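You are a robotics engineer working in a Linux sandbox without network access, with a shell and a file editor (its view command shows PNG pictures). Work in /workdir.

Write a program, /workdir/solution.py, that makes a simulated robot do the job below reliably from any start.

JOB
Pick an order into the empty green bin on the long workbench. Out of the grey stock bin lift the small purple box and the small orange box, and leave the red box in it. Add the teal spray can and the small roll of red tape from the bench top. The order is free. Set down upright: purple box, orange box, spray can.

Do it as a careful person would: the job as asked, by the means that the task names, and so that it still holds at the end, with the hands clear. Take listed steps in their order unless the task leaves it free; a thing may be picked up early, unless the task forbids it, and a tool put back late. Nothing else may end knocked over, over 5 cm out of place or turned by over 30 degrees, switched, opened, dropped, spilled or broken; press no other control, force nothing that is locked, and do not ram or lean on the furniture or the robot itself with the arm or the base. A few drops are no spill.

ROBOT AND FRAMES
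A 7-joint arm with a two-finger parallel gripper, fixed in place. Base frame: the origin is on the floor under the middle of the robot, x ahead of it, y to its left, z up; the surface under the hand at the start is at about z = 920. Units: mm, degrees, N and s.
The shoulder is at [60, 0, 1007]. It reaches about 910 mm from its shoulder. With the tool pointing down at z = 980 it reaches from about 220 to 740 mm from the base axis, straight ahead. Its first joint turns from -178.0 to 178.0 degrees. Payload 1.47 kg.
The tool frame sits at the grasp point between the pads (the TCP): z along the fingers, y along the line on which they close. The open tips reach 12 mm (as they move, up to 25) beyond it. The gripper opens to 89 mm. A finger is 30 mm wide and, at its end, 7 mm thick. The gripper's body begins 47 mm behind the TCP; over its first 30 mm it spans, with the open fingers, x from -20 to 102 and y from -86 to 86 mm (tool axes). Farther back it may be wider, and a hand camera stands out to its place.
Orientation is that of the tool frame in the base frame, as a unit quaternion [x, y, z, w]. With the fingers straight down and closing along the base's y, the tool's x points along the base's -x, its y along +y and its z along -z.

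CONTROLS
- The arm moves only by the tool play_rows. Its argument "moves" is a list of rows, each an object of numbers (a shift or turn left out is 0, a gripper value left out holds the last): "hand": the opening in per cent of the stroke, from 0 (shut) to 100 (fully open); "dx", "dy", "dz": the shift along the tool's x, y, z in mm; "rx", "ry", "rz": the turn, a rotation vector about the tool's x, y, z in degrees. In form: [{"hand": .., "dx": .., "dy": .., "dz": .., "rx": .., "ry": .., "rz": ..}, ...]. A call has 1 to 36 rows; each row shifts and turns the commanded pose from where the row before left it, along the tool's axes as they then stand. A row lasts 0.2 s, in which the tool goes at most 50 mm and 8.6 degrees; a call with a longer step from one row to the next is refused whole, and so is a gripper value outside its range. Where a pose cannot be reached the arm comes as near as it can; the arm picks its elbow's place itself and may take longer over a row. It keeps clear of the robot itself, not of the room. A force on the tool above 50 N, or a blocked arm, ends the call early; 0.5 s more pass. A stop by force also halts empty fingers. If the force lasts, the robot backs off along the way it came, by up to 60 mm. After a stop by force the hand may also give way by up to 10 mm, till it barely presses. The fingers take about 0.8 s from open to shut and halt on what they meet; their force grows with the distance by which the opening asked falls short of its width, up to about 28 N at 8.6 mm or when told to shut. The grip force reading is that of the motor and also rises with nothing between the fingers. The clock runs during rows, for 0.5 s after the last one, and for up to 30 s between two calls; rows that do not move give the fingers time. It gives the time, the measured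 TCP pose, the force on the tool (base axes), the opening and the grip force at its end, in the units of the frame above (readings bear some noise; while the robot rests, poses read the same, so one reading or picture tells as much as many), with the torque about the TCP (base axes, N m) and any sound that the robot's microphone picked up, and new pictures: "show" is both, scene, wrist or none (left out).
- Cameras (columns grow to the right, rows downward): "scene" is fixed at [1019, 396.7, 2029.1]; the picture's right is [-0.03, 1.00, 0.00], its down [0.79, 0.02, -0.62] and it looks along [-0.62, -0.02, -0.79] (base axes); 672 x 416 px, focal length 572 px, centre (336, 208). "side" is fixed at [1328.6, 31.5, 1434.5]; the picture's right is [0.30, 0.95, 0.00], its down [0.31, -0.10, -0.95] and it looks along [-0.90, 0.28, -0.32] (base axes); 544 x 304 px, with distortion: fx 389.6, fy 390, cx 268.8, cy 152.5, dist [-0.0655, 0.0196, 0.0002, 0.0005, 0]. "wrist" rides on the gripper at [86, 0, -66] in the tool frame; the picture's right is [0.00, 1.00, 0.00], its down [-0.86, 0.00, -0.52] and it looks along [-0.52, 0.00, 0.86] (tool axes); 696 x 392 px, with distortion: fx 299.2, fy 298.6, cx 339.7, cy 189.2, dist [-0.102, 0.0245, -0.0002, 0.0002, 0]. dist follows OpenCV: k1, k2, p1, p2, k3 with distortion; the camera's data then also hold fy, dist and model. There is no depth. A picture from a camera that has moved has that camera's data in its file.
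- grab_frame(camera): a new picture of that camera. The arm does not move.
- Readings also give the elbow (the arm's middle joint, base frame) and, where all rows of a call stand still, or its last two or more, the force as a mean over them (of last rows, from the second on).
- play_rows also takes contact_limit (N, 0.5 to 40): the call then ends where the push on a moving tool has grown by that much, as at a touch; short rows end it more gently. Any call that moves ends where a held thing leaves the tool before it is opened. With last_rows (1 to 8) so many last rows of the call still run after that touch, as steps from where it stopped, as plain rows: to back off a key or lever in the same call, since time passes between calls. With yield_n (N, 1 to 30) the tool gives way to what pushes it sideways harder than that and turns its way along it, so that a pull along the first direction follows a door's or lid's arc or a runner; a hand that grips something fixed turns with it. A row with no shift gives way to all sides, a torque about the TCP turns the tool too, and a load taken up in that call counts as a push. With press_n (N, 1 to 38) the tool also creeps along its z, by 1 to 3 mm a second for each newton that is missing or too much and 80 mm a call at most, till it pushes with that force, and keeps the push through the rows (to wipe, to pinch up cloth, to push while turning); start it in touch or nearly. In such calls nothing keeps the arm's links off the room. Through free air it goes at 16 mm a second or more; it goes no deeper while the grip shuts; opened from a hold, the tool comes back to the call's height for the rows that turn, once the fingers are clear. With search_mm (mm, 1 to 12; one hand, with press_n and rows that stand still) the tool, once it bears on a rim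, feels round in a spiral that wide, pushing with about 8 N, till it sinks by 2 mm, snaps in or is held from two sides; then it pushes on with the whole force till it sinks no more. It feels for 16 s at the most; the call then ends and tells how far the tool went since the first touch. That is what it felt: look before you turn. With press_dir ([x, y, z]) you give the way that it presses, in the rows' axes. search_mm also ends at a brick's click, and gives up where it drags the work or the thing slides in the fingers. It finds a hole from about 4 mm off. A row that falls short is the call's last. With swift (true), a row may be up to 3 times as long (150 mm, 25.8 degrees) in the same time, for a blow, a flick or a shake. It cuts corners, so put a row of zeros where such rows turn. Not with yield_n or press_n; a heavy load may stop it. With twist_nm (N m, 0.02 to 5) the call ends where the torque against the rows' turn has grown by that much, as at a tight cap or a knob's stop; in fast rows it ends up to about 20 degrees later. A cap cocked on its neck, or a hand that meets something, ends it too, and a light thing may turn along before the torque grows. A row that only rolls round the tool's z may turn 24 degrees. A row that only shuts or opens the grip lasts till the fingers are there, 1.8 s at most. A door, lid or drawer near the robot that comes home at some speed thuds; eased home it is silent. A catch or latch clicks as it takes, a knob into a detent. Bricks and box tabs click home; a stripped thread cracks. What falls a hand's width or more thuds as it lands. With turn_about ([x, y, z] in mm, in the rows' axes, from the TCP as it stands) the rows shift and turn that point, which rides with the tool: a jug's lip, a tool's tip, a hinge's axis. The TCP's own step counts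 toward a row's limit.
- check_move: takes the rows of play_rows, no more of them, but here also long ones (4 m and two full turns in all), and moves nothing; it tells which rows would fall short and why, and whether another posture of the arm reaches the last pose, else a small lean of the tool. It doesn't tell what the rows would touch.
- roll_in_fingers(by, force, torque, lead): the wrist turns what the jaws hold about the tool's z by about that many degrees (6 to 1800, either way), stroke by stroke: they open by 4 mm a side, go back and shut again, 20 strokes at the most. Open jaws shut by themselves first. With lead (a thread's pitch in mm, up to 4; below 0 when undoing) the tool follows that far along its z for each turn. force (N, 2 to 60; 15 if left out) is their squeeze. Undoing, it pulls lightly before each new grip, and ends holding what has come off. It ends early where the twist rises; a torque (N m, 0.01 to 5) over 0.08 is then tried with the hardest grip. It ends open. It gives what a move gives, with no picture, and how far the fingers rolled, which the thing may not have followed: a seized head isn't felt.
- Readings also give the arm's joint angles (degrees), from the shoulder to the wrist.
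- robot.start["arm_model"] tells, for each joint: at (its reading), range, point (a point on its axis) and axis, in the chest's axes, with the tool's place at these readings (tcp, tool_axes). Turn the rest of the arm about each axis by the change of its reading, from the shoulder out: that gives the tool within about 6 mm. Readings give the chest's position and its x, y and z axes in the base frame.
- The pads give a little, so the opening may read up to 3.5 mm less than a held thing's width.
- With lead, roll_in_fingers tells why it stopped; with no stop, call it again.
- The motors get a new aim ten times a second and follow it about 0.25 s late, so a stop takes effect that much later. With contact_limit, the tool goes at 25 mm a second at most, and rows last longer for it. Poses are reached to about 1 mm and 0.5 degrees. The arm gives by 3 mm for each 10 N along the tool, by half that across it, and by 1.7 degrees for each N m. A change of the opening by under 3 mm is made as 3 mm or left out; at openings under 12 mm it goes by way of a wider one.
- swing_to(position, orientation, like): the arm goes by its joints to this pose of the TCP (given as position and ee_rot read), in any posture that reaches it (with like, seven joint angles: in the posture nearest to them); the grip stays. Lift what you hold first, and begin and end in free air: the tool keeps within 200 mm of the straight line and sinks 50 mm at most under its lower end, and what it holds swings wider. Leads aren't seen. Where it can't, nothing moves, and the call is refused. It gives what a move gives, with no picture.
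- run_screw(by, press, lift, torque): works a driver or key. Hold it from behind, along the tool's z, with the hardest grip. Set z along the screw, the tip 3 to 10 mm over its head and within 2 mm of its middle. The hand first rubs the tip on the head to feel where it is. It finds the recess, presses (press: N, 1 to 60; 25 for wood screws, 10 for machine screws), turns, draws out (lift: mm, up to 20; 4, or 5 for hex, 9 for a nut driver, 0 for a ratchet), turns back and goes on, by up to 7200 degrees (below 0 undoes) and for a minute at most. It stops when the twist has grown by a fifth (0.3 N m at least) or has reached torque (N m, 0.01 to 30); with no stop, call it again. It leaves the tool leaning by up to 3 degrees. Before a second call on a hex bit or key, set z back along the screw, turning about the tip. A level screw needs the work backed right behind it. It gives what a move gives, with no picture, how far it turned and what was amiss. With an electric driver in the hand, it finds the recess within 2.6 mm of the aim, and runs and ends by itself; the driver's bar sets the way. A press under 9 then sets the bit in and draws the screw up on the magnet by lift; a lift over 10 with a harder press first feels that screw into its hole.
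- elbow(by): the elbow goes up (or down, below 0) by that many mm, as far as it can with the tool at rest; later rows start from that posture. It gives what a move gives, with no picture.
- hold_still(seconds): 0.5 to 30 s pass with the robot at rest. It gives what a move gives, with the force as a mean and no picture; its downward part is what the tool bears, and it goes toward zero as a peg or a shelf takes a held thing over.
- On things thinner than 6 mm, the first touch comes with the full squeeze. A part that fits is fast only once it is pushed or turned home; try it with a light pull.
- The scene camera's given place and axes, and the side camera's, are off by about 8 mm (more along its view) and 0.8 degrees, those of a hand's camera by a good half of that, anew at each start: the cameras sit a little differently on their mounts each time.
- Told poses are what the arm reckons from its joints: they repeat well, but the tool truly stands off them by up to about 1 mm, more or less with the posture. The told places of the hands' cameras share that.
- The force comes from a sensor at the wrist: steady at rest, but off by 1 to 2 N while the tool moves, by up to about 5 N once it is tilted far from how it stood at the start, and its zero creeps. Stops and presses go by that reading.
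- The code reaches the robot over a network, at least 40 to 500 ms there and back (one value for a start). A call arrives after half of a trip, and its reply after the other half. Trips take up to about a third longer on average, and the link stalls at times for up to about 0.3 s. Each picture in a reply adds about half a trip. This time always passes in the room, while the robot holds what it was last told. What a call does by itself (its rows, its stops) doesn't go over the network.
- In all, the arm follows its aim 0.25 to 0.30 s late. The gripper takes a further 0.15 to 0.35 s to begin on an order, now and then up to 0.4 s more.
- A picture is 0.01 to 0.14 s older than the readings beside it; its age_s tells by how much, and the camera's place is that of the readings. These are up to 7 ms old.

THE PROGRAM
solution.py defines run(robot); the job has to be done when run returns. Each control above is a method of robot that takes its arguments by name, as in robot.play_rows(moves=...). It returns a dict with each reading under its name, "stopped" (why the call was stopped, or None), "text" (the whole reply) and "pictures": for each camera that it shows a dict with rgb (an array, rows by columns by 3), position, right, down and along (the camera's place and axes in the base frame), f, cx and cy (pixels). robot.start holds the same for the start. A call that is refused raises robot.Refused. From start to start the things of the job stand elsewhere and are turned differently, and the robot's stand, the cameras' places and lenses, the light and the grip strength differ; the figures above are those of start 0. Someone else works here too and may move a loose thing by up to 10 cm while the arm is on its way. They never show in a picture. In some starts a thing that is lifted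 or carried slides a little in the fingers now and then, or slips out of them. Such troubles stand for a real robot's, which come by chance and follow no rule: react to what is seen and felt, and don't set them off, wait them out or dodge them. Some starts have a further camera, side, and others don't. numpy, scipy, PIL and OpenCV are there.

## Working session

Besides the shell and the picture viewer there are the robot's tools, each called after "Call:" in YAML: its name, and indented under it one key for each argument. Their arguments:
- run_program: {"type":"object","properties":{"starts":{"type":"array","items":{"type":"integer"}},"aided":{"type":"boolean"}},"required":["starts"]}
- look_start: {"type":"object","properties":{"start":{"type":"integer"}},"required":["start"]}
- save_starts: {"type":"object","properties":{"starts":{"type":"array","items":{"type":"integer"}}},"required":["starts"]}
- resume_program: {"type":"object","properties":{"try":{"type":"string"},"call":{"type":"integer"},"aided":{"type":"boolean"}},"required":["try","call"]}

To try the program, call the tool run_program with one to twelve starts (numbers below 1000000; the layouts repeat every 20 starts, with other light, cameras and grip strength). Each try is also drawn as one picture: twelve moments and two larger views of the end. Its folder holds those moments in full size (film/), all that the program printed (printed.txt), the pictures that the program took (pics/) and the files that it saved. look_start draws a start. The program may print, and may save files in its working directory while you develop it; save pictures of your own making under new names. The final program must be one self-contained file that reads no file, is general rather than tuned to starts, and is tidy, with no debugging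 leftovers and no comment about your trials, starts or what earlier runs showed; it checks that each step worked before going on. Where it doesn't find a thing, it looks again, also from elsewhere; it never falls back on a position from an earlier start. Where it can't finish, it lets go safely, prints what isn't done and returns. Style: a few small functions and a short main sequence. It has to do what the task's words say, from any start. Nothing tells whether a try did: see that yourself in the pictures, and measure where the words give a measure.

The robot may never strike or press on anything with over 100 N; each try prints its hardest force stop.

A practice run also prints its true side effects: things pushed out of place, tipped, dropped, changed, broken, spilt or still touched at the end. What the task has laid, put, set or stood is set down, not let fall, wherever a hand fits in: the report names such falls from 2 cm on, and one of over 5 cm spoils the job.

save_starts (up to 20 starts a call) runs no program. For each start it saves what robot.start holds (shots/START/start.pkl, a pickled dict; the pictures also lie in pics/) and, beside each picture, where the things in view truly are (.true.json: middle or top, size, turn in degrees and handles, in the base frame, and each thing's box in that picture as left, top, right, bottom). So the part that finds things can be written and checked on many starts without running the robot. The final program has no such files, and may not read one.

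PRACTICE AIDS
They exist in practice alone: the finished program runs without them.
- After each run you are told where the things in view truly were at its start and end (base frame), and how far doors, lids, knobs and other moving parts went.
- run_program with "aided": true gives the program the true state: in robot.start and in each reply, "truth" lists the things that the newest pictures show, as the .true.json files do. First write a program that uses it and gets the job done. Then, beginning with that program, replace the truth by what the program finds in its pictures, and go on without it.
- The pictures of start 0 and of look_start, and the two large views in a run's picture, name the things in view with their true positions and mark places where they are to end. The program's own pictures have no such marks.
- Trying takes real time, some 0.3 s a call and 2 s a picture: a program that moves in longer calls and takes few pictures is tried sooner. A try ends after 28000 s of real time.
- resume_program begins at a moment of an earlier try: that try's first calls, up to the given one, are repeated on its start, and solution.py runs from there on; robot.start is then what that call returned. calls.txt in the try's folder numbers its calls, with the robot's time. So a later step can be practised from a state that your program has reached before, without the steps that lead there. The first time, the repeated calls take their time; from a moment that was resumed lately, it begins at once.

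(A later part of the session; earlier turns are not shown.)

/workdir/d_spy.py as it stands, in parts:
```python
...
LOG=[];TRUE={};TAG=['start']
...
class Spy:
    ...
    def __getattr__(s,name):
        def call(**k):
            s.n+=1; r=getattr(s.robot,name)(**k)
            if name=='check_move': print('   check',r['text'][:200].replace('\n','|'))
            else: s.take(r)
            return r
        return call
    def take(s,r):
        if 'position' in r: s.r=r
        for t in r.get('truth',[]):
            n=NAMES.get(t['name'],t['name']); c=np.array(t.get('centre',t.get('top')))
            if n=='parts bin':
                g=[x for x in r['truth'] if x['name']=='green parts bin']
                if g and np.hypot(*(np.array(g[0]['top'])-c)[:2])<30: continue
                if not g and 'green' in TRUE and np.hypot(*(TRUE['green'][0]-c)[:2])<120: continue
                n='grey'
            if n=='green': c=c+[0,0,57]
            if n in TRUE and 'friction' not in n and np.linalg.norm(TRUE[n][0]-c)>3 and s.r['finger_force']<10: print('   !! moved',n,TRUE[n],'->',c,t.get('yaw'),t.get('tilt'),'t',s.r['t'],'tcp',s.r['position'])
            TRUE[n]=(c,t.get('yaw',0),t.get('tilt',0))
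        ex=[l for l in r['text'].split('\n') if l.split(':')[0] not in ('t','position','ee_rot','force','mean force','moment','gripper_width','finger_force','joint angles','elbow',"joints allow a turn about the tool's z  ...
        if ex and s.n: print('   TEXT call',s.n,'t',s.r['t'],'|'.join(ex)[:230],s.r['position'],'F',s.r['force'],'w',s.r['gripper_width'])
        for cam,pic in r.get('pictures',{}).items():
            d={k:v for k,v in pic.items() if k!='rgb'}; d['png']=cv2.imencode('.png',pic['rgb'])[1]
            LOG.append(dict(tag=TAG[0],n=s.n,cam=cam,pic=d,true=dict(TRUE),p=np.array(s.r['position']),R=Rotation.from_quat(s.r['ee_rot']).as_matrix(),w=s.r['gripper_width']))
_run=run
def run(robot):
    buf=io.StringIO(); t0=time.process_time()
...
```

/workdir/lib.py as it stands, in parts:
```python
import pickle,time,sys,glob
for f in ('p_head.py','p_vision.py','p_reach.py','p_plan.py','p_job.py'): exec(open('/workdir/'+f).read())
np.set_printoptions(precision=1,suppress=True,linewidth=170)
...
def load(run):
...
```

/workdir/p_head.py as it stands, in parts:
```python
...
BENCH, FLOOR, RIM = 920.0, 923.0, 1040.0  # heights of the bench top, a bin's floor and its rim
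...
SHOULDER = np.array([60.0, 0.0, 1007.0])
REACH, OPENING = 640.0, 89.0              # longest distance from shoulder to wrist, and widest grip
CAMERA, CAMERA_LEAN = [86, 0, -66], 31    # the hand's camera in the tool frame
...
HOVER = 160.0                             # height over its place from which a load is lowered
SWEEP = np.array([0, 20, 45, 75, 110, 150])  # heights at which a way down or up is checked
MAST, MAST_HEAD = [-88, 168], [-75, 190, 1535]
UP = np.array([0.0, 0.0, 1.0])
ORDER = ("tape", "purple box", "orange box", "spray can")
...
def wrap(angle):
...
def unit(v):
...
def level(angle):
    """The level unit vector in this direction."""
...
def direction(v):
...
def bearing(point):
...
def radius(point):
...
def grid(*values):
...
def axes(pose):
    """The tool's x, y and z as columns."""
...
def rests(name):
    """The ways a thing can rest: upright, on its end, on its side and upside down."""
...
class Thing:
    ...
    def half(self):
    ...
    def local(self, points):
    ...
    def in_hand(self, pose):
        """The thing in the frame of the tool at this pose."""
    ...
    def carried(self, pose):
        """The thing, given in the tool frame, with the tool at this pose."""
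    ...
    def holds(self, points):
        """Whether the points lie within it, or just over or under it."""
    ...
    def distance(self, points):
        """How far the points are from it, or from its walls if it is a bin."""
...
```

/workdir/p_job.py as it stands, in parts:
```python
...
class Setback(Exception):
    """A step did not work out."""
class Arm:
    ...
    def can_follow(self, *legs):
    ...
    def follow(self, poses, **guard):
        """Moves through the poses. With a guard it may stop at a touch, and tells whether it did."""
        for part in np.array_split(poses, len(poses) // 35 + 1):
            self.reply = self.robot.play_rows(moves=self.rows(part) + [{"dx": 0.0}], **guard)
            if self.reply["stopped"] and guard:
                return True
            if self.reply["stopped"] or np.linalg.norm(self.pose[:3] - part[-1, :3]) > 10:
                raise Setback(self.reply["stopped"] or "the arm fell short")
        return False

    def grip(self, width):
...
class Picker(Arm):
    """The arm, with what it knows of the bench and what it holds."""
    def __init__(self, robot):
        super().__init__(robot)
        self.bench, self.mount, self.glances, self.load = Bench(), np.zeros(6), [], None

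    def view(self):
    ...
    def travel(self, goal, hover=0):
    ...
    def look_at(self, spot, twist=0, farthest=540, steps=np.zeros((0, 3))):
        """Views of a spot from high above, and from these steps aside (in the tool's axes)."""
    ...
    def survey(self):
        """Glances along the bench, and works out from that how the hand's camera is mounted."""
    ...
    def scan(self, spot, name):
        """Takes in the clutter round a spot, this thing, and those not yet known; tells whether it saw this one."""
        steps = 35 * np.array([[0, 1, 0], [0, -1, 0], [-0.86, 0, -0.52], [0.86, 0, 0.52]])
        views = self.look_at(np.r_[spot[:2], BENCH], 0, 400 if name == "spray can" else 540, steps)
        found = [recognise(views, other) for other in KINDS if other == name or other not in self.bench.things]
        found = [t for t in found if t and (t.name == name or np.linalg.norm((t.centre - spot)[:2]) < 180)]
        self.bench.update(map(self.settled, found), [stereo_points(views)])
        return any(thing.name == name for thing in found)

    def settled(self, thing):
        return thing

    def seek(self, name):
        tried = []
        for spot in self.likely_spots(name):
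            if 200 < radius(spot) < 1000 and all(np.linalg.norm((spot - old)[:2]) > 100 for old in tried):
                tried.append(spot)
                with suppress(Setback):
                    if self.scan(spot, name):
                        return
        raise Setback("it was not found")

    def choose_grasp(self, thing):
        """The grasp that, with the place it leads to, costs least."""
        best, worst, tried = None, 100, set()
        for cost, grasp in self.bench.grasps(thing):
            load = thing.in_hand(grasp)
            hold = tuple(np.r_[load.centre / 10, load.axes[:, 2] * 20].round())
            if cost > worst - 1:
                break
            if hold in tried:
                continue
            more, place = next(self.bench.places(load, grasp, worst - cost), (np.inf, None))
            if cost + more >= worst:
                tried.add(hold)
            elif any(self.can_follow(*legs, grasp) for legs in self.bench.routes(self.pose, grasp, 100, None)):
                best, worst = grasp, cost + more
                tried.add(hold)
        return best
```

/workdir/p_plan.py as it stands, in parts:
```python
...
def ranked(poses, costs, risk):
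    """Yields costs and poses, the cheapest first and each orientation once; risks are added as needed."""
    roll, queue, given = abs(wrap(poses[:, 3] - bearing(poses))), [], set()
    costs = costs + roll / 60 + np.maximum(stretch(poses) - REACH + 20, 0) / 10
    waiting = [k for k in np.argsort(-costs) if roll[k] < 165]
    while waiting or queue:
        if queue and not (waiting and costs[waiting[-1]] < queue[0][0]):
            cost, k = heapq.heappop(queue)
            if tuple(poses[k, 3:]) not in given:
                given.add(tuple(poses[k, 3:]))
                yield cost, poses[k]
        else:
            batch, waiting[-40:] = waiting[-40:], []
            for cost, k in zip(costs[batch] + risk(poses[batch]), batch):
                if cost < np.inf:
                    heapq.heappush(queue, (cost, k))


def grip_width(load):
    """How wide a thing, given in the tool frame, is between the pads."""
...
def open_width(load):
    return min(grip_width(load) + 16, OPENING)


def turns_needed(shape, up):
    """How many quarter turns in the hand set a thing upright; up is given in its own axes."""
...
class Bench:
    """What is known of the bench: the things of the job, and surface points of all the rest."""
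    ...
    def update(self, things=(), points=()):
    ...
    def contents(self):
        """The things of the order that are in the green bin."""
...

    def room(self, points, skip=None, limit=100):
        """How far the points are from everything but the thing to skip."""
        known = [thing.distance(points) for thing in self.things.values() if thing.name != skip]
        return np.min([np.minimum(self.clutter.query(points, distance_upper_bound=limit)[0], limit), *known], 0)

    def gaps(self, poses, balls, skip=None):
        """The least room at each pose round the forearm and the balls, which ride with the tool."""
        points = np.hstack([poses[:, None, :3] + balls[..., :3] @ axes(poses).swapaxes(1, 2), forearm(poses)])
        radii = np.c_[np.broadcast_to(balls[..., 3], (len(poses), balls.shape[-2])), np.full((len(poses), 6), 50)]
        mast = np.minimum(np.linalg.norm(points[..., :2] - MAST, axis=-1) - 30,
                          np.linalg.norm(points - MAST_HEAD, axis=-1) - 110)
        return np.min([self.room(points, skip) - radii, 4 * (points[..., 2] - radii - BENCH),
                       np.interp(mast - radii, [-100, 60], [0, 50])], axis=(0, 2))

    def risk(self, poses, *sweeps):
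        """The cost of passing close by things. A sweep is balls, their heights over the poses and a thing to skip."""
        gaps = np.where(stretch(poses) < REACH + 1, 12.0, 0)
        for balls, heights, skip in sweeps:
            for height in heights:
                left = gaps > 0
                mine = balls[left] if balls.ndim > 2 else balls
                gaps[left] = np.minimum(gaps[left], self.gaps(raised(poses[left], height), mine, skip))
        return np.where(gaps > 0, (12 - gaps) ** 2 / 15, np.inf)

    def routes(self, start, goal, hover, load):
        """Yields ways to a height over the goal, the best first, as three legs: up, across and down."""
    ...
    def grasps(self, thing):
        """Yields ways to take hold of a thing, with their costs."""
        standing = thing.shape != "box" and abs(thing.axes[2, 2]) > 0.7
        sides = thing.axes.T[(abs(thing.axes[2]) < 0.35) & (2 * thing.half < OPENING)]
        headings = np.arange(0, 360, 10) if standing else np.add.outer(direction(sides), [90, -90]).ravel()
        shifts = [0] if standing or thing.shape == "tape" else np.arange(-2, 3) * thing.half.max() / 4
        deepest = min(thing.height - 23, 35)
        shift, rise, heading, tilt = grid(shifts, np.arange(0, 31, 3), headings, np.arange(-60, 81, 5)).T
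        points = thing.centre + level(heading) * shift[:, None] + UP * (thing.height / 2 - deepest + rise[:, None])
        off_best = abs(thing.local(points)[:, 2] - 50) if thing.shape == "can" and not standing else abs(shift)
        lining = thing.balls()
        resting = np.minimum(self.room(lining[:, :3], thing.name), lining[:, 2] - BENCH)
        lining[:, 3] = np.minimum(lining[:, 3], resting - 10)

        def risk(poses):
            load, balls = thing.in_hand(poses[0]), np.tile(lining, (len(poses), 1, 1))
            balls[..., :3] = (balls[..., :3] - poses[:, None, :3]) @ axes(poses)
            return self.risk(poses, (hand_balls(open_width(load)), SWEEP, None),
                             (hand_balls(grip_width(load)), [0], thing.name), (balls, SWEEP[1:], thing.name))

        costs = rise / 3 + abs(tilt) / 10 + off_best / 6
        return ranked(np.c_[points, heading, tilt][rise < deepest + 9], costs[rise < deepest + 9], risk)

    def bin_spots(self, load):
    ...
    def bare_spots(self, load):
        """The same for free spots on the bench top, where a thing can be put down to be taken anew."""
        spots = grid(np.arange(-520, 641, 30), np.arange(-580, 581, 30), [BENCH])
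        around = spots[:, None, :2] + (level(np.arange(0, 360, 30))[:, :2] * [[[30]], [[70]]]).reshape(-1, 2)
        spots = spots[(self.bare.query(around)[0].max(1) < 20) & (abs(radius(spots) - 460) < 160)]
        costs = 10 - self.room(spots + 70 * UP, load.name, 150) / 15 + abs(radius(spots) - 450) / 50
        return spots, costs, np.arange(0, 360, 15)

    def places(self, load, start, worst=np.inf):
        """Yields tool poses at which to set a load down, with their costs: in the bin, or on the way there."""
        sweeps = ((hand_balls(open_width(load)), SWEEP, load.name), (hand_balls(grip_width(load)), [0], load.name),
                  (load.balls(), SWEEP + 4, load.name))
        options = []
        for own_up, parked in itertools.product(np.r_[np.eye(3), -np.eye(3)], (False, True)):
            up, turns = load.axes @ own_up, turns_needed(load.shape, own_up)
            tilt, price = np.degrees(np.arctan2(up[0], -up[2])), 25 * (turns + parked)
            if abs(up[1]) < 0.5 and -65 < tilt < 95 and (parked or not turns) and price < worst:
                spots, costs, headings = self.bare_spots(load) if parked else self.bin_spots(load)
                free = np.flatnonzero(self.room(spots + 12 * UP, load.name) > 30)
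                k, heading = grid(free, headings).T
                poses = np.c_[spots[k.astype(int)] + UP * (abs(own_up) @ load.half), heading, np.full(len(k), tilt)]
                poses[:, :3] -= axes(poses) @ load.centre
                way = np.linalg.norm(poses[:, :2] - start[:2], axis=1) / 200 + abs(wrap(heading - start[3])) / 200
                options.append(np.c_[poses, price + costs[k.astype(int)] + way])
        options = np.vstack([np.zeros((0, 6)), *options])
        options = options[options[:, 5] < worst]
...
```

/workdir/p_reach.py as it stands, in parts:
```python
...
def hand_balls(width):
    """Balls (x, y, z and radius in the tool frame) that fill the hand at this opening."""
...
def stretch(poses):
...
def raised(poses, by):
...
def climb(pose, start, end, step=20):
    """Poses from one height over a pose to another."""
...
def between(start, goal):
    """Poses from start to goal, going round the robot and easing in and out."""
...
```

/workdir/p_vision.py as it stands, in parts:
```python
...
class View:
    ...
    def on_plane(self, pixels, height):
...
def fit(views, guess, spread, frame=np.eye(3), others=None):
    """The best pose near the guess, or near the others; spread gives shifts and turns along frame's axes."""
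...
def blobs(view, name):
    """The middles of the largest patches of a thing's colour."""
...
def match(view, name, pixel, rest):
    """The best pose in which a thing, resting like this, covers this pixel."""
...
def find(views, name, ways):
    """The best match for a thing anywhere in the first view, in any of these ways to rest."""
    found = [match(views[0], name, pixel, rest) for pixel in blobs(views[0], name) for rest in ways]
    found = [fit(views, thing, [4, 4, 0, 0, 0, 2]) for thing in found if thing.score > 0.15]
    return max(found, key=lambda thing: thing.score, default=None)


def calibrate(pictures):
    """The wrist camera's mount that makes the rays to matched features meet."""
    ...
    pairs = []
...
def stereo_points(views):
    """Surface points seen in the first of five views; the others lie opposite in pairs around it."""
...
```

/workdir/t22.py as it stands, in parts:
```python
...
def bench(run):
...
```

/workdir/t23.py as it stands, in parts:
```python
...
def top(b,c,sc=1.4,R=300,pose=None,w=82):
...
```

View /workdir/v/s.png

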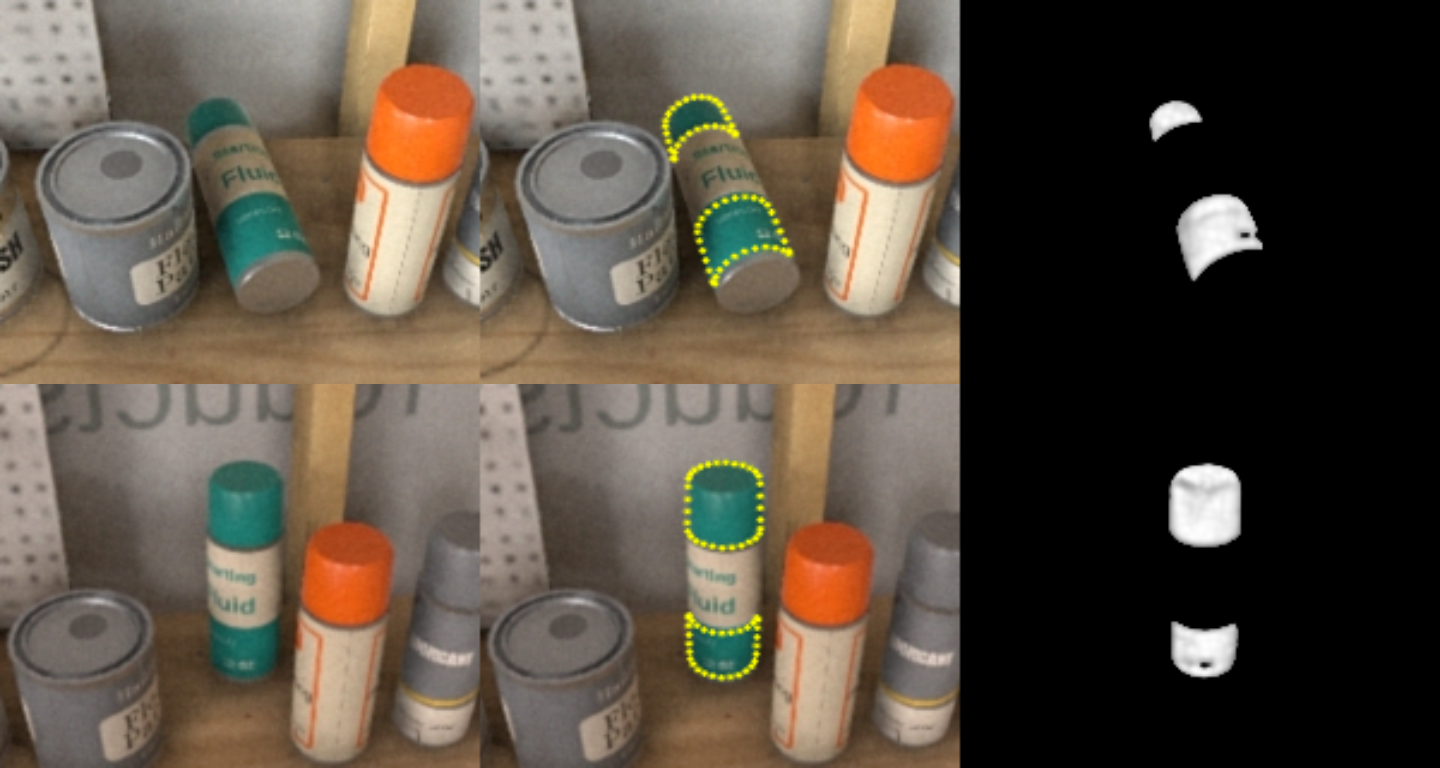

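```bash
cd /workdir
python - <<'E'
s=open('p_plan.py').read()
s=s.replace("""    costs = costs + roll / 60 + np.maximum(stretch(poses) - REACH + 20, 0) / 10
    waiting = [k for k in np.argsort(-costs) if roll[k] < 165]
""","""    slack = REACH - stretch(poses)
    costs = costs + roll / 60 + np.maximum(25 - slack, 0) / 10
    waiting = [k for k in np.argsort(-costs) if roll[k] < 165 and slack[k] > 0]
""")
s=s.replace("min(grip_width(load) + 16, OPENING)","min(grip_width(load) + 14, OPENING)")
s=s.replace('''    def room(self, points, skip=None, limit=100):
        """How far the points are from everything but the thing to skip."""
        known = [thing.distance(points) for thing in self.things.values() if thing.name != skip]
        return np.min([np.minimum(self.clutter.query(points, distance_upper_bound=limit)[0], limit), *known], 0)
''','''    def room(self, points, skip=None, radii=0, limit=100):
        """How far balls are from everything but the thing to skip. Clutter points scatter, so they give a little."""
        clutter = np.minimum(self.clutter.query(points, distance_upper_bound=limit)[0], limit) - radii
        known = [thing.distance(points) - radii for thing in self.things.values() if thing.name != skip]
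        return np.min([clutter + 0.6 * np.clip(3 - clutter, 0, 99), *known], 0)

    def lining(self, thing):
        """A thing's balls, drawn back from whatever it now touches."""
        balls = thing.balls()
        resting = np.minimum(self.room(balls[:, :3], thing.name), balls[:, 2] - BENCH)
        return np.c_[balls[:, :3], np.minimum(balls[:, 3], resting - 10)]
''').replace("self.room(points, skip) - radii, 4","self.room(points, skip, radii), 4").replace("load.name, 150) / 15","load.name, limit=150) / 15")
s=s.replace("gaps = np.where(stretch(poses) < REACH + 1, 12.0, 0)","gaps = np.full(len(poses), 12.0)")
i=s.index("        headings = np.arange(0, 360, 10) if standing"); j=s.index("        def risk(poses):")
s=s[:i]+'''        headings = np.arange(0, 360, 10) if standing else np.add.outer(direction(sides), [90, -90]).ravel()
        shifts = [0, -6, -12] if standing else np.linspace(-0.8, 0.8, 9) * thing.half.max()
        deepest, lining = min(thing.height - 23, 35), self.lining(thing)
        shift, depth, heading, tilt = grid(shifts, np.arange(deepest, min(deepest - 7, 1), -3), headings, TILTS).T
        points = thing.centre + level(heading) * shift[:, None] + UP * (thing.height / 2 - depth[:, None])
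        off_best = abs(thing.local(points)[:, 2] - 50) / 3 if thing.shape == "can" and not standing else abs(shift)

'''+s[j:]
s=s.replace('''        costs = rise / 3 + abs(tilt) / 10 + off_best / 6
        return ranked(np.c_[points, heading, tilt][rise < deepest + 9], costs[rise < deepest + 9], risk)
''','''        return ranked(np.c_[points, heading, tilt], (deepest - depth) / 2 + abs(tilt) / 7 + off_best / 2, risk)

    def drags(self, thing):
        """Yields poses at which the fingertips press on a low thing, each with a shift that takes it into the open."""
        lining, long = self.lining(thing), thing.axes[:, np.argmax(thing.half)] * [1, 1, 0]
        ways = np.array([long, -long]) if thing.shape == "can" else level(np.arange(0, 360, 10))
        shifts = np.multiply.outer(np.arange(15, 331, 15), ways)
        clear = [[self.room(lining[:, :3] + shift, thing.name, lining[:, 3]).min() > 2 for shift in row] for row in shifts]
        shifts = shifts[np.cumprod(clear, axis=0) > 0]
        ends = (thing.centre + shifts) * [1, 1, 0] + BENCH * UP
        inside = [other.holds(ends) for other in self.things.values() if other.shape == "bin"]
        costs = self.crowding(ends, thing.name) + np.linalg.norm(shifts, axis=1) / 100
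        along, heading, tilt = grid(np.linspace(-0.8, 0.8, 9) * thing.half.max(), np.arange(0, 360, 10), TILTS[12:25]).T
        poses = np.c_[thing.centre + long * along[:, None] + UP * thing.height / 2, heading, tilt]
        poses[:, :3] -= axes(poses) @ [-13, 0, 24.5] * (tilt[:, None] > 0) + UP * -24.5 * (tilt[:, None] == 0)
        for k in [k for k in np.argsort(costs) if self.is_bare(ends[k], 30) or np.any(inside, 0)[k]][:12]:
            steps = np.linspace(np.zeros(5), np.r_[shifts[k], 0, 0], 9)

            def risk(poses):
                return np.max([self.risk(poses + step, (hand_balls(PRESS_WIDTH), SWEEP if n % 8 == 0 else [0], thing.name))
                               for n, step in enumerate(steps)], 0)

            for _, pose in itertools.islice(ranked(poses, tilt / 10 + abs(along) / 20, risk), 3):
                yield pose, shifts[k]

    def is_bare(self, spots, size):
        """Whether bare bench top was seen within this distance all round the spots."""
        around = level(np.arange(0, 360, 30))[:, :2] * [[[size / 2]], [[size]]]
        return self.bare.query(spots[..., None, :2] + around.reshape(-1, 2))[0].max(-1) < 20

    def crowding(self, spots, skip):
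        """The cost of spots on the bench top as places at which to take hold of a thing."""
        return 10 - self.room(spots + 70 * UP, skip, limit=150) / 15 + abs(radius(spots) - 450) / 50
''')
i=s.index("        around = spots[:, None, :2]"); j=s.index("    def places(")
s=s[:i]+'''        spots = spots[self.is_bare(spots, 70) & (abs(radius(spots) - 460) < 160)]
        return spots, self.crowding(spots, load.name), np.arange(0, 360, 15)

'''+s[j:]
open('p_plan.py','w').write(s)
s=open('p_head.py').read()
s=s.replace("640.0, 89.0","644.0, 89.0").replace("MAST, MAST_HEAD","TILTS = np.arange(-60, 81, 5)\nPRESS_WIDTH = 12.0                        # opening with which the fingertips press on a thing\nMAST, MAST_HEAD")
open('p_head.py','w').write(s)
E
cat > t25.py <<'E'
from t23 import *
ims=[]
for run,n in (('008_start2','spray can'),('008_start6','spray can'),('011_start59','tape')):
    b=bench(run); t=b.things[n]; t0=time.time()
    g=list(itertools.islice(b.grasps(t),4)); print(run,time.time()-t0)
    for c,p in g: print('  ',round(c,1),p,t.local(p[:3]),stretch(p).round(),[b.gaps(raised(p[None],h),hand_balls(open_width(t.in_hand(p))))[0].round() for h in SWEEP])
    t0=time.time(); d=list(itertools.islice(b.drags(t),2)) if not run.endswith('6') else []; print('  drags',d,time.time()-t0)
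    if d: print(t.local(d[0][0][:3]),b.gaps(d[0][0]+np.linspace(np.zeros(5),np.r_[d[0][1],0,0],9),hand_balls(12.),n))
    ims.append(top(b,t.centre,sc=1.,R=260,pose=d[0][0] if d else g[0][1] if g else None,w=12. if d else 80))
cv2.imwrite('v/s.png',np.hstack(ims))
E
python t25.py
```

```text
008_start2 0.6411426067352295
   29.0 [669.6 580.1 966.   58.4  40. ] [-13.  -0.  20.] 638.0 [np.float64(4.0), np.float64(1.0), np.float64(1.0), np.float64(2.0), np.float64(18.0), np.float64(38.0)]
   30.0 [669.6 580.1 969.   58.4  45. ] [-16.  -0.  20.] 624.0 [np.float64(1.0), np.float64(1.0), np.float64(1.0), np.float64(8.0), np.float64(22.0), np.float64(42.0)]
   30.5 [659.1 563.1 963.   58.4  35. ] [-10.   0.   0.] 634.0 [np.float64(2.0), np.float64(0.0), np.float64(1.0), np.float64(2.0), np.float64(9.0), np.float64(28.0)]
   31.3 [648.6 546.  960.   58.4  30. ] [ -7.   0. -20.] 632.0 [np.float64(1.0), np.float64(1.0), np.float64(0.0), np.float64(2.0), np.float64(2.0), np.float64(23.0)]
  drags [(array([ 618.5,  495.6, 1013.7,   30. ,   25. ]), array([ -94.2, -153.4,   -0. ])), (array([ 618.6,  495.4, 1013.7,   20. ,   25. ]), array([ -94.2, -153.4,   -0. ]))] 0.8067276477813721
[-60.7  -0.7 -78.7] [ 9.8 15.1 25.6 21.7 29.6 41.3 50.  50.  44.8]
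008_start6 0.11647987365722656
   28.0 [ 767.6  543.  1085.    30.    75. ] [  5.1 -10.9  65. ] 638.0 [np.float64(2.0), np.float64(0.0), np.float64(7.0), np.float64(24.0), np.float64(42.0), np.float64(50.0)]
   30.2 [ 767.6  543.  1091.    30.    70. ] [  5.1 -10.9  71. ] 643.0 [np.float64(1.0), np.float64(3.0), np.float64(8.0), np.float64(30.0), np.float64(50.0), np.float64(50.0)]
   43.0 [ 767.6  543.  1115.    30.    80. ] [  5.1 -10.9  95. ] 641.0 [np.float64(1.0), np.float64(7.0), np.float64(22.0), np.float64(32.0), np.float64(45.0), np.float64(50.0)]
   45.0 [ 768.8  541.3 1118.    40.    75. ] [ 6.9 -9.8 98. ] 642.0 [np.float64(0.0), np.float64(8.0), np.float64(27.0), np.float64(40.0), np.float64(50.0), np.float64(50.0)]
  drags [] 8.106231689453125e-06
011_start59 0.6901679039001465
   6.2 [244. 494. 949. 340.   0.] [ 0.   0.  19.5] 489.0 [np.float64(7.0), np.float64(8.0), np.float64(12.0), np.float64(24.0), np.float64(25.0), np.float64(50.0)]
   6.3 [244. 494. 949. 330.   0.] [ 0.   0.  19.5] 489.0 [np.float64(7.0), np.float64(14.0), np.float64(17.0), np.float64(31.0), np.float64(31.0), np.float64(50.0)]
   6.5 [244. 494. 949. 320.   0.] [ 0.   0.  19.5] 489.0 [np.float64(7.0), np.float64(16.0), np.float64(23.0), np.float64(38.0), np.float64(38.0), np.float64(50.0)]
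   6.7 [244. 494. 949. 310.   0.] [ 0.   0.  19.5] 489.0 [np.float64(7.0), np.float64(14.0), np.float64(17.0), np.float64(31.0), np.float64(31.0), np.float64(50.0)]
  drags [(array([223.6, 516.1, 966. , 120. ,  15. ]), array([-142.9,  -82.5,    0. ])), (array([262.3, 478.4, 966. , 330. ,  15. ]), array([-142.9,  -82.5,    0. ]))] 4.919527053833008
[30.  -1.7 36.5] [ 5.2  9.4  7.8  6.5  5.9  9.3 14.  26.8 43.5]
```

View /workdir/v/s.png

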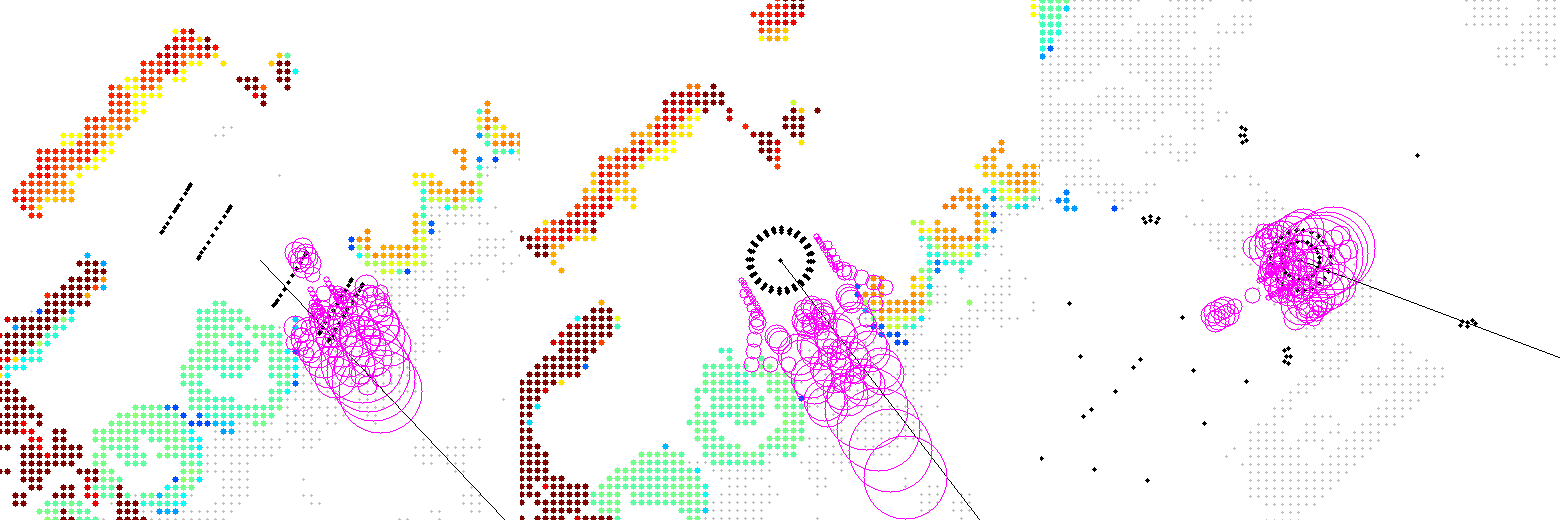

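```bash
cd /workdir && python - <<'E'
s=open('p_plan.py').read()
s=s.replace("return np.where(gaps > 0, (12 - gaps) ** 2 / 15, np.inf)","return np.where(gaps > 0, (12 - gaps) ** 2 / 15 + 12 / np.maximum(gaps, 0.1) - 1, np.inf)")
s=s.replace("headings = np.arange(0, 360, 10) if standing else np.add.outer(direction(sides), [90, -90]).ravel()",
"headings = bearing(thing.centre) + np.arange(0, 360, 6) if standing else np.add.outer(direction(sides), [90, -90]).ravel()")
i=s.index("        along, heading, tilt = grid("); j=s.index("            steps = np.linspace(np.zeros(5)")
s=s[:i]+'''        along, heading, tilt = grid(np.linspace(-1, 1, 9) * (thing.half.max() - 12), np.arange(0, 360, 10), TILTS[14:25]).T
        poses = np.c_[thing.centre + long * along[:, None] + UP * thing.height / 2, heading, tilt]
        poses[:, :3] -= axes(poses) @ [-15, 0, 24.5]
        for k in [k for k in np.argsort(costs) if self.is_bare(ends[k], 30) or np.any(inside, 0)[k]][:12]:
'''+s[j:]
open('p_plan.py','w').write(s)

s=open('p_vision.py').read()
s=s.replace('''    found = [match(views[0], name, pixel, rest) for pixel in blobs(views[0], name) for rest in ways]
''','''    pixels = [views[0].lens[:2, 2]] * 2 if name == "grey bin" else blobs(views[0], name)
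    found = [match(views[0], name, pixel, rest) for pixel in pixels for rest in ways]
''')
s=s.replace('''def calibrate(''','''def recognise(views, name):
    """The thing if the views clearly show it, resting in any way or leaning."""
    thing = find(views, name, rests(name))
    if thing and thing.shape != "bin":
        ray = unit(thing.centre - views[0].position)
        free = fit(views, thing, [20, 4, 4, 6, 6, 6], Rotation.align_vectors(ray, [1, 0, 0])[0].as_matrix())
        thing = free if free.score > thing.score + 0.12 else thing
    return thing if thing and thing.score > 0.45 else None


def track(view, thing):
    """The thing as this view shows it, near where it was or moved by a little; None if it is not clear."""
    seen = fit([view], thing, [4, 4, 0, 0, 0, 2])
    if seen.score < 0.4:
        moved = find([view], thing.name, [thing.axes])
        if moved and moved.score > 0.5 and np.linalg.norm(moved.centre - thing.centre) < 130:
            return moved
    return seen if seen.score > 0.3 else None


def calibrate(''')
open('p_vision.py','w').write(s)

s=open('p_job.py').read()
i=s.index("    def settled(")
j=s.index("    def seek(")
s=s[:i]+s[j:]
s=s.replace("self.bench.update(map(self.settled, found), [stereo_points(views)])","self.bench.update(found, [stereo_points(views)])")
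i=s.index("    def choose_grasp(")
s=s[:i]+'''    def review(self, name):
        """Looks at a thing from above; scans for it if it is not clearly where it was."""
        if name in self.bench.things and name not in self.lost:
            view = self.look_at(np.r_[self.bench.things[name].centre[:2], BENCH])[0]
            seen = track(view, self.bench.things[name])
            self.refresh(view)
            if seen and seen.score > 0.5:
                return self.bench.update([seen])
        self.seek(name)
        self.lost.discard(name)

    def refresh(self, view):
        """Brings the bins and the things up to date that lie near the middle of this view."""
        middle = view.on_plane(view.lens[:2, 2], BENCH)[0]
        near = [thing for thing in self.bench.things.values() if np.linalg.norm((thing.centre - middle)[:2]) < 200]
        seen = [track(view, thing) for thing in near if not (self.load and thing.name == self.load.name)]
        self.bench.update([thing for thing in seen if thing and thing.score > 0.5])

    # ------------------------------------------------------------ handling

    def choose_grasp(self, thing):
        """The grasp that, with the place it leads to, costs least, and its own cost."""
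        best, worst, tried = (None, np.inf), 120, set()
        for cost, grasp in self.bench.grasps(thing):
            load = thing.in_hand(grasp)
            hold = tuple(np.r_[load.centre / 10, load.axes[:, 2] * 20].round())
            if cost > worst - 1:
                break
            if hold not in tried:
                more, _ = next(self.bench.places(load, grasp, worst - cost), (np.inf, None))
                if cost + more < worst:
                    if not any(self.can_follow(*legs, grasp) for legs in self.bench.routes(self.pose, grasp, 100, None)):
                        continue
                    best, worst = (grasp, cost), cost + more
                tried.add(hold)
        return best

    def approach(self, thing, pose, width):
        """Goes down to a pose on a thing, correcting it by two close looks; returns the thing as seen last."""
        entry = max(thing.centre[2] + thing.height / 2 + 25 - pose[2], 0)
        self.grip(width)
        self.travel(pose, entry + 60)
        for height in (entry + 5, 0):
            seen = track(self.view(), thing)
            if not seen:
                self.lost.add(thing.name)
                raise Setback("it is no longer there")
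            self.bench.update([seen])
            if np.linalg.norm(seen.centre - thing.centre) > 8:
                raise Setback("it has moved")
            pose, thing = pose + np.r_[seen.centre - thing.centre, 0, 0], seen
            if self.follow(climb(pose, self.pose[2] - pose[2], height, 5), contact_limit=8):
                raise Setback("the hand touched something on its way down")
        return thing

    def drag(self, thing):
        """Slides a thing into the open under the fingertips; tells whether there was a way to."""
        for pose, shift in self.bench.drags(thing):
            end = pose + np.r_[shift, 0, 0]
            if any(self.can_follow(*legs, pose, end) for legs in self.bench.routes(self.pose, pose, 100, None)):
                thing = self.approach(thing, raised(pose, 6), PRESS_WIDTH)
                if not self.follow(climb(self.pose, 0, -20, 2), contact_limit=4):
                    raise Setback("the fingertips did not find it")
                steps = np.linspace(self.pose, self.pose + np.r_[shift, 0, 0], 34)[1:]
                self.follow(steps, press_n=12, press_dir=[float(v) for v in -axes(pose)[2]])
                self.bench.update([replace(thing, centre=thing.centre + shift)])
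                return True
        return False

    def pick(self, thing, grasp):
        thing = self.approach(thing, grasp, open_width(thing.in_hand(grasp)))
        load = thing.in_hand(self.pose)
        self.grip(0)
        if abs(self.width - grip_width(load)) > 8:
            self.grip(open_width(load))
            raise Setback("the grip missed")
        self.load = load
        self.follow(climb(self.pose, 0, 25, 8))
        self.check_load(self.view())

    def check_load(self, view):
        """Sees how the load has slid or turned between the pads."""
        pose = self.pose
        seen = fit([view], self.load.carried(pose), [6, 0, 8, 0, 5, 0], axes(pose))
        if seen.score > 0.3:
            self.load = seen.in_hand(pose)

    def set_down(self, place):
        """Lowers the load and lets go once it stands on something at the right height; tells whether it did."""
        self.follow(between(self.pose, raised(place, HOVER)))
        touched = (self.follow(climb(place, HOVER, 20, 5), contact_limit=8)
                   or self.follow(climb(place, 20, -12, 2), contact_limit=5))
        if self.width < grip_width(self.load) - 8:
            raise Setback("it slipped out of the hand")
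        expected = self.load.carried(place).centre[2]
        if abs(self.pose[2] - place[2]) > 8:
            self.check_load(self.view())
        if not touched or abs(self.load.carried(self.pose).centre[2] - expected) > 8:
            self.follow(climb(place, self.pose[2] - place[2], HOVER))
            return False
        self.release(self.load.carried(self.pose))
        return True

    def release(self, thing):
        self.bench.update([thing])
        self.grip(open_width(self.load))
        self.load = None

    def deliver(self):
        """Carries the load over its place, looks, and sets it down there."""
        for _ in range(6):
            places = itertools.islice(self.bench.places(self.load, self.pose), 12)
            place = next((place for _, place in places
                          if any(self.can_follow(*legs, place) for legs in self.bench.routes(self.pose, place, HOVER, self.load))), None)
            if place is None:
                break
            if np.linalg.norm(self.pose[:3] - raised(place, HOVER)[:3]) > 30:
                self.travel(place, HOVER)
            elif self.set_down(place):
                return
            view = self.view()
            self.check_load(view)
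            self.refresh(view)
        raise Setback("it could not be set down")

    def let_go(self, origin):
        """After a setback: puts the load back where it was taken, or notes that it has fallen."""
        if self.width > grip_width(self.load) - 8:
            with suppress(Setback):
                self.travel(origin, 40)
            self.follow(climb(self.pose, 0, BENCH + 30 - self.pose[2], 3), contact_limit=5)
        self.lost.add(self.load.name)
        self.release(self.load.carried(self.pose))

    def move_on(self, name):
        """Takes a thing one step nearer to standing in the green bin."""
        thing = self.bench.things[name]
        grasp, cost = self.choose_grasp(thing)
        if cost > 20 and thing.height < 70 and self.drag(thing):
            return
        if grasp is None:
            raise Setback("the hand cannot get at it")
        try:
            self.pick(thing, grasp)
            self.deliver()
        finally:
            if self.load:
                self.let_go(grasp)

    def is_done(self, name):
        return name not in self.lost and any(
            thing.name == name and not turns_needed(thing.shape, thing.axes[2]) for thing in self.bench.contents())

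    def bring(self, name):
        """Works on a thing until it is seen to stand in the green bin."""
        for _ in range(8):
            try:
                self.review(name)
                if self.is_done(name):
                    return
                self.move_on(name)
            except Setback as setback:
                print(f"{name}: {setback}")


def station(angle):
    return np.r_[SHOULDER[:2] + 480 * level(angle)[:2], BENCH]


def run(robot):
    picker = Picker(robot)
    picker.survey()
    for name in ("green bin", "red box", "purple box", "orange box", "tape", "spray can"):
        if name not in picker.bench.things:
            with suppress(Setback):
                picker.seek(name)
    for name in ORDER:
        picker.bring(name)
    for name in ORDER:
        if not picker.is_done(name):
            print(f"Not done: the {name} does not stand in the green bin.")
'''
s=s.replace("self.bench, self.mount, self.glances, self.load = Bench(), np.zeros(6), [], None","self.bench, self.mount, self.glances = Bench(), np.zeros(6), []\n        self.load, self.lost = None, set()")
s=s.replace('''            if self.reply["stopped"] and guard:
                return True
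            if self.reply["stopped"] or np.linalg.norm(self.pose[:3] - part[-1, :3]) > 10:''','''            if self.reply["stopped"] and "contact_limit" in guard:
                return True
            if self.reply["stopped"] or np.linalg.norm(self.pose[:3] - part[-1, :3]) > 15:''')
open('p_job.py','w').write(s)

s=open('d_spy.py').read()
s=s.replace("""            if name=='check_move': print('   check',r['text'][:200].replace('\\n','|'))
""","""            if name=='check_move':
                if 'would fall' in r['text']: print('   check',r['text'][:200].replace('\\n','|'))
""")
s=s.replace("_run=run\n",'''SHORT={'purple box':'purple','orange box':'orange','red box':'red','spray can':'can','tape':'tape','green bin':'green','grey bin':'grey'}
def err(t,frame=None):
    if t is None: return 'None'
    n=SHORT[t.name]; o=f'{n} s{t.score:.2f} up{t.axes[2].round(2).tolist()}'
    if n not in TRUE: return o+f' at {t.centre}'
    c,yaw,tilt=TRUE[n]; d=t.centre-c
    if frame is not None: d=d@frame
    o+=f' err {d}'
    if t.shape in('box','bin') and not tilt: o+=f' dyaw {wrap(2*(direction(t.axes[:,0])-yaw))/2:.1f}'
    return o+(f' tilt {tilt}' if tilt else '')
def spy_fn(name,show):
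    f=globals()[name]
    def g(*a,**k):
        r=f(*a,**k); print('     ',name,show(r,*a)); return r
    globals()[name]=g
def spy_method(name,show=None,tag=None):
    f=getattr(Picker,name)
    def g(s,*a,**k):
        if tag: TAG[0]=name+'_'+tag(s,*a)
        t0=time.process_time(); r=f(s,*a,**k)
        if show: print('  ',name,f'#{s.robot.n} t{s.reply["t"]:.0f} cpu{time.process_time()-t0:.0f}',show(s,r,*a))
        return r
    setattr(Picker,name,g)
spy_fn('recognise',lambda r,v,n:err(r) if r else n+' None'); spy_fn('track',lambda r,v,t:err(r) if r else t.name+' None')
rp=lambda p:'None' if p is None else f'{p} r{radius(p):.0f} roll{wrap(p[3]-bearing(p)):.0f}'
spy_method('survey',lambda s,r:s.mount,lambda s:'')
spy_method('scan',lambda s,r,spot,n:f'{n} {spot} {r}',lambda s,spot,n:SHORT[n])
spy_method('review',None,lambda s,n:SHORT[n])
spy_method('choose_grasp',lambda s,r,t:f'{t.name} {rp(r[0])} cost {r[1]:.1f} depth {t.centre[2]+t.height/2-r[0][2] if r[0] is not None else 0:.0f}')
spy_method('approach',None,lambda s,t,*a:SHORT[t.name])
spy_method('drag',lambda s,r,t:f'{r} {s.pose}')
spy_method('pick',lambda s,r,*a:f'w {s.width} F {s.reply["force"]} joints {s.reply["joint angles"]}')
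spy_method('check_load',lambda s,r,v:f'{s.load.centre} '+err(s.load.carried(s.pose),axes(s.pose)))
spy_method('deliver',None,lambda s:SHORT[s.load.name])
spy_method('set_down',lambda s,r,p:f'{r} {rp(p)} dz {s.pose[2]-p[2]:.1f} uv {s.bench.things["green bin"].local(p[:3])[:2]}')
spy_method('let_go',lambda s,r,o:s.pose)
_run=run
''').replace("if ex and s.n:","if ex and s.n and 'as much as was asked' not in r['text']:")
s=s.replace("""            LOG.append(dict(tag""","""            LOG.append(dict(mount=MOUNT[0].mount if MOUNT else None,tag""").replace("LOG=[];","LOG=[];MOUNT=[];").replace("spy_method('survey',lambda s,r:s.mount,lambda s:'')","spy_method('survey',lambda s,r:s.mount,lambda s:MOUNT.append(s) or '')")
open('d_spy.py','w').write(s)
E
cat > mk.sh <<'E'
cat p_head.py p_vision.py p_reach.py p_plan.py p_job.py $1 $2 > solution.py; python -m pyflakes solution.py 2>/dev/null | head; python -c "import solution"
E
sh mk.sh d_spy.py; python t25.py | head -14
```

```text
008_start2 1.015418291091919
   47.7 [669.6 580.1 981.   58.4  45. ] [-28.  -0.  20.] 626.0 [np.float64(1.0), np.float64(1.0), np.float64(1.0), np.float64(11.0), np.float64(28.0), np.float64(49.0)]
   48.1 [669.6 580.1 966.   58.4  40. ] [-13.  -0.  20.] 638.0 [np.float64(4.0), np.float64(1.0), np.float64(1.0), np.float64(2.0), np.float64(18.0), np.float64(38.0)]
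   50.8 [659.1 563.1 978.   58.4  50. ] [-25.   0.   0.] 595.0 [np.float64(1.0), np.float64(1.0), np.float64(1.0), np.float64(8.0), np.float64(16.0), np.float64(41.0)]
   74.3 [627.7 512.  984.   58.4  20. ] [-31.  -0. -60.] 639.0 [np.float64(1.0), np.float64(2.0), np.float64(2.0), np.float64(1.0), np.float64(18.0), np.float64(36.0)]
  drags [(array([ 616.1,  489.2, 1014.5,   20. ,   25. ]), array([ -94.2, -153.4,   -0. ])), (array([ 613.7,  488.5, 1014.7,   30. ,   30. ]), array([ -94.2, -153.4,   -0. ]))] 0.638237714767456
[-61.5  -2.  -85.5] [12.4 18.7 13.6 16.4 28.5 40.4 50.  50.  43.2]
008_start6 0.2460160255432129
   38.5 [ 767.2  543.9 1091.   385.4   75. ] [  4.2 -11.2  71. ] 641.0 [np.float64(2.0), np.float64(1.0), np.float64(7.0), np.float64(30.0), np.float64(45.0), np.float64(50.0)]
   42.9 [ 768.5  541.7 1088.    37.4   70. ] [  6.4 -10.1  68. ] 641.0 [np.float64(1.0), np.float64(1.0), np.float64(8.0), np.float64(28.0), np.float64(50.0), np.float64(50.0)]
   43.2 [ 767.2  543.9 1085.   385.4   70. ] [  4.2 -11.2  65. ] 644.0 [np.float64(1.0), np.float64(1.0), np.float64(7.0), np.float64(24.0), np.float64(50.0), np.float64(50.0)]
   44.2 [ 767.8  542.7 1115.   391.4   75. ] [  5.3 -10.7  95. ] 642.0 [np.float64(2.0), np.float64(7.0), np.float64(25.0), np.float64(40.0), np.float64(50.0), np.float64(50.0)]
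  drags [] 1.0251998901367188e-05
011_start59 1.0370001792907715
```

Call:
run_program:
  starts: [0]
  aided: true

```text
start 0: the program ran to its end; ended at 585 s after 350 calls; force stops 0; side effects: none; picture: runs/014_start0/film.png
truly, at the start (base frame, mm): rivets box middle [134.0, 601.0, 965.0], turned -135.0 degrees; green parts bin top [340.0, 282.0, 923.0], turned -124.0 degrees; wall anchors box middle [35.0, 700.0, 965.0], turned -135.0 degrees; starting fluid spray can middle [555.0, 486.0, 1020.0], turned 88.0 degrees; electrical tape roll middle [307.0, 575.0, 929.0], turned -69.0 degrees; parts bin middle [340.0, 282.0, 980.0], turned -124.0 degrees; parts bin middle [113.0, 679.0, 980.0], turned -135.0 degrees; roofing nails box middle [148.0, 714.0, 965.0], turned -135.0 degrees; duct tape roll middle [387.0, 812.0, 1211.0], turned -45.0 degrees
truly, at the end (base frame, mm): rivets box middle [268.0, 327.0, 965.0], turned -34.0 degrees; green parts bin top [340.0, 282.0, 923.0], turned -124.0 degrees; wall anchors box middle [375.0, 210.0, 965.0], turned -124.0 degrees; starting fluid spray can middle [366.0, 321.0, 1023.0], turned 84.0 degrees; electrical tape roll middle [326.0, 259.0, 932.0], turned -37.0 degrees; parts bin middle [340.0, 282.0, 980.0], turned -124.0 degrees
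truly, parts that move: first caster wheel turns from 0 (shut) to 360 (open) degrees: -0 at the start, -0 to -0 on the way, -0 at the end; second caster wheel turns from 0 (shut) to 360 (open) degrees: 0 at the start, 0 to 0 on the way, 0 at the end
purple box: it could not be set down
```

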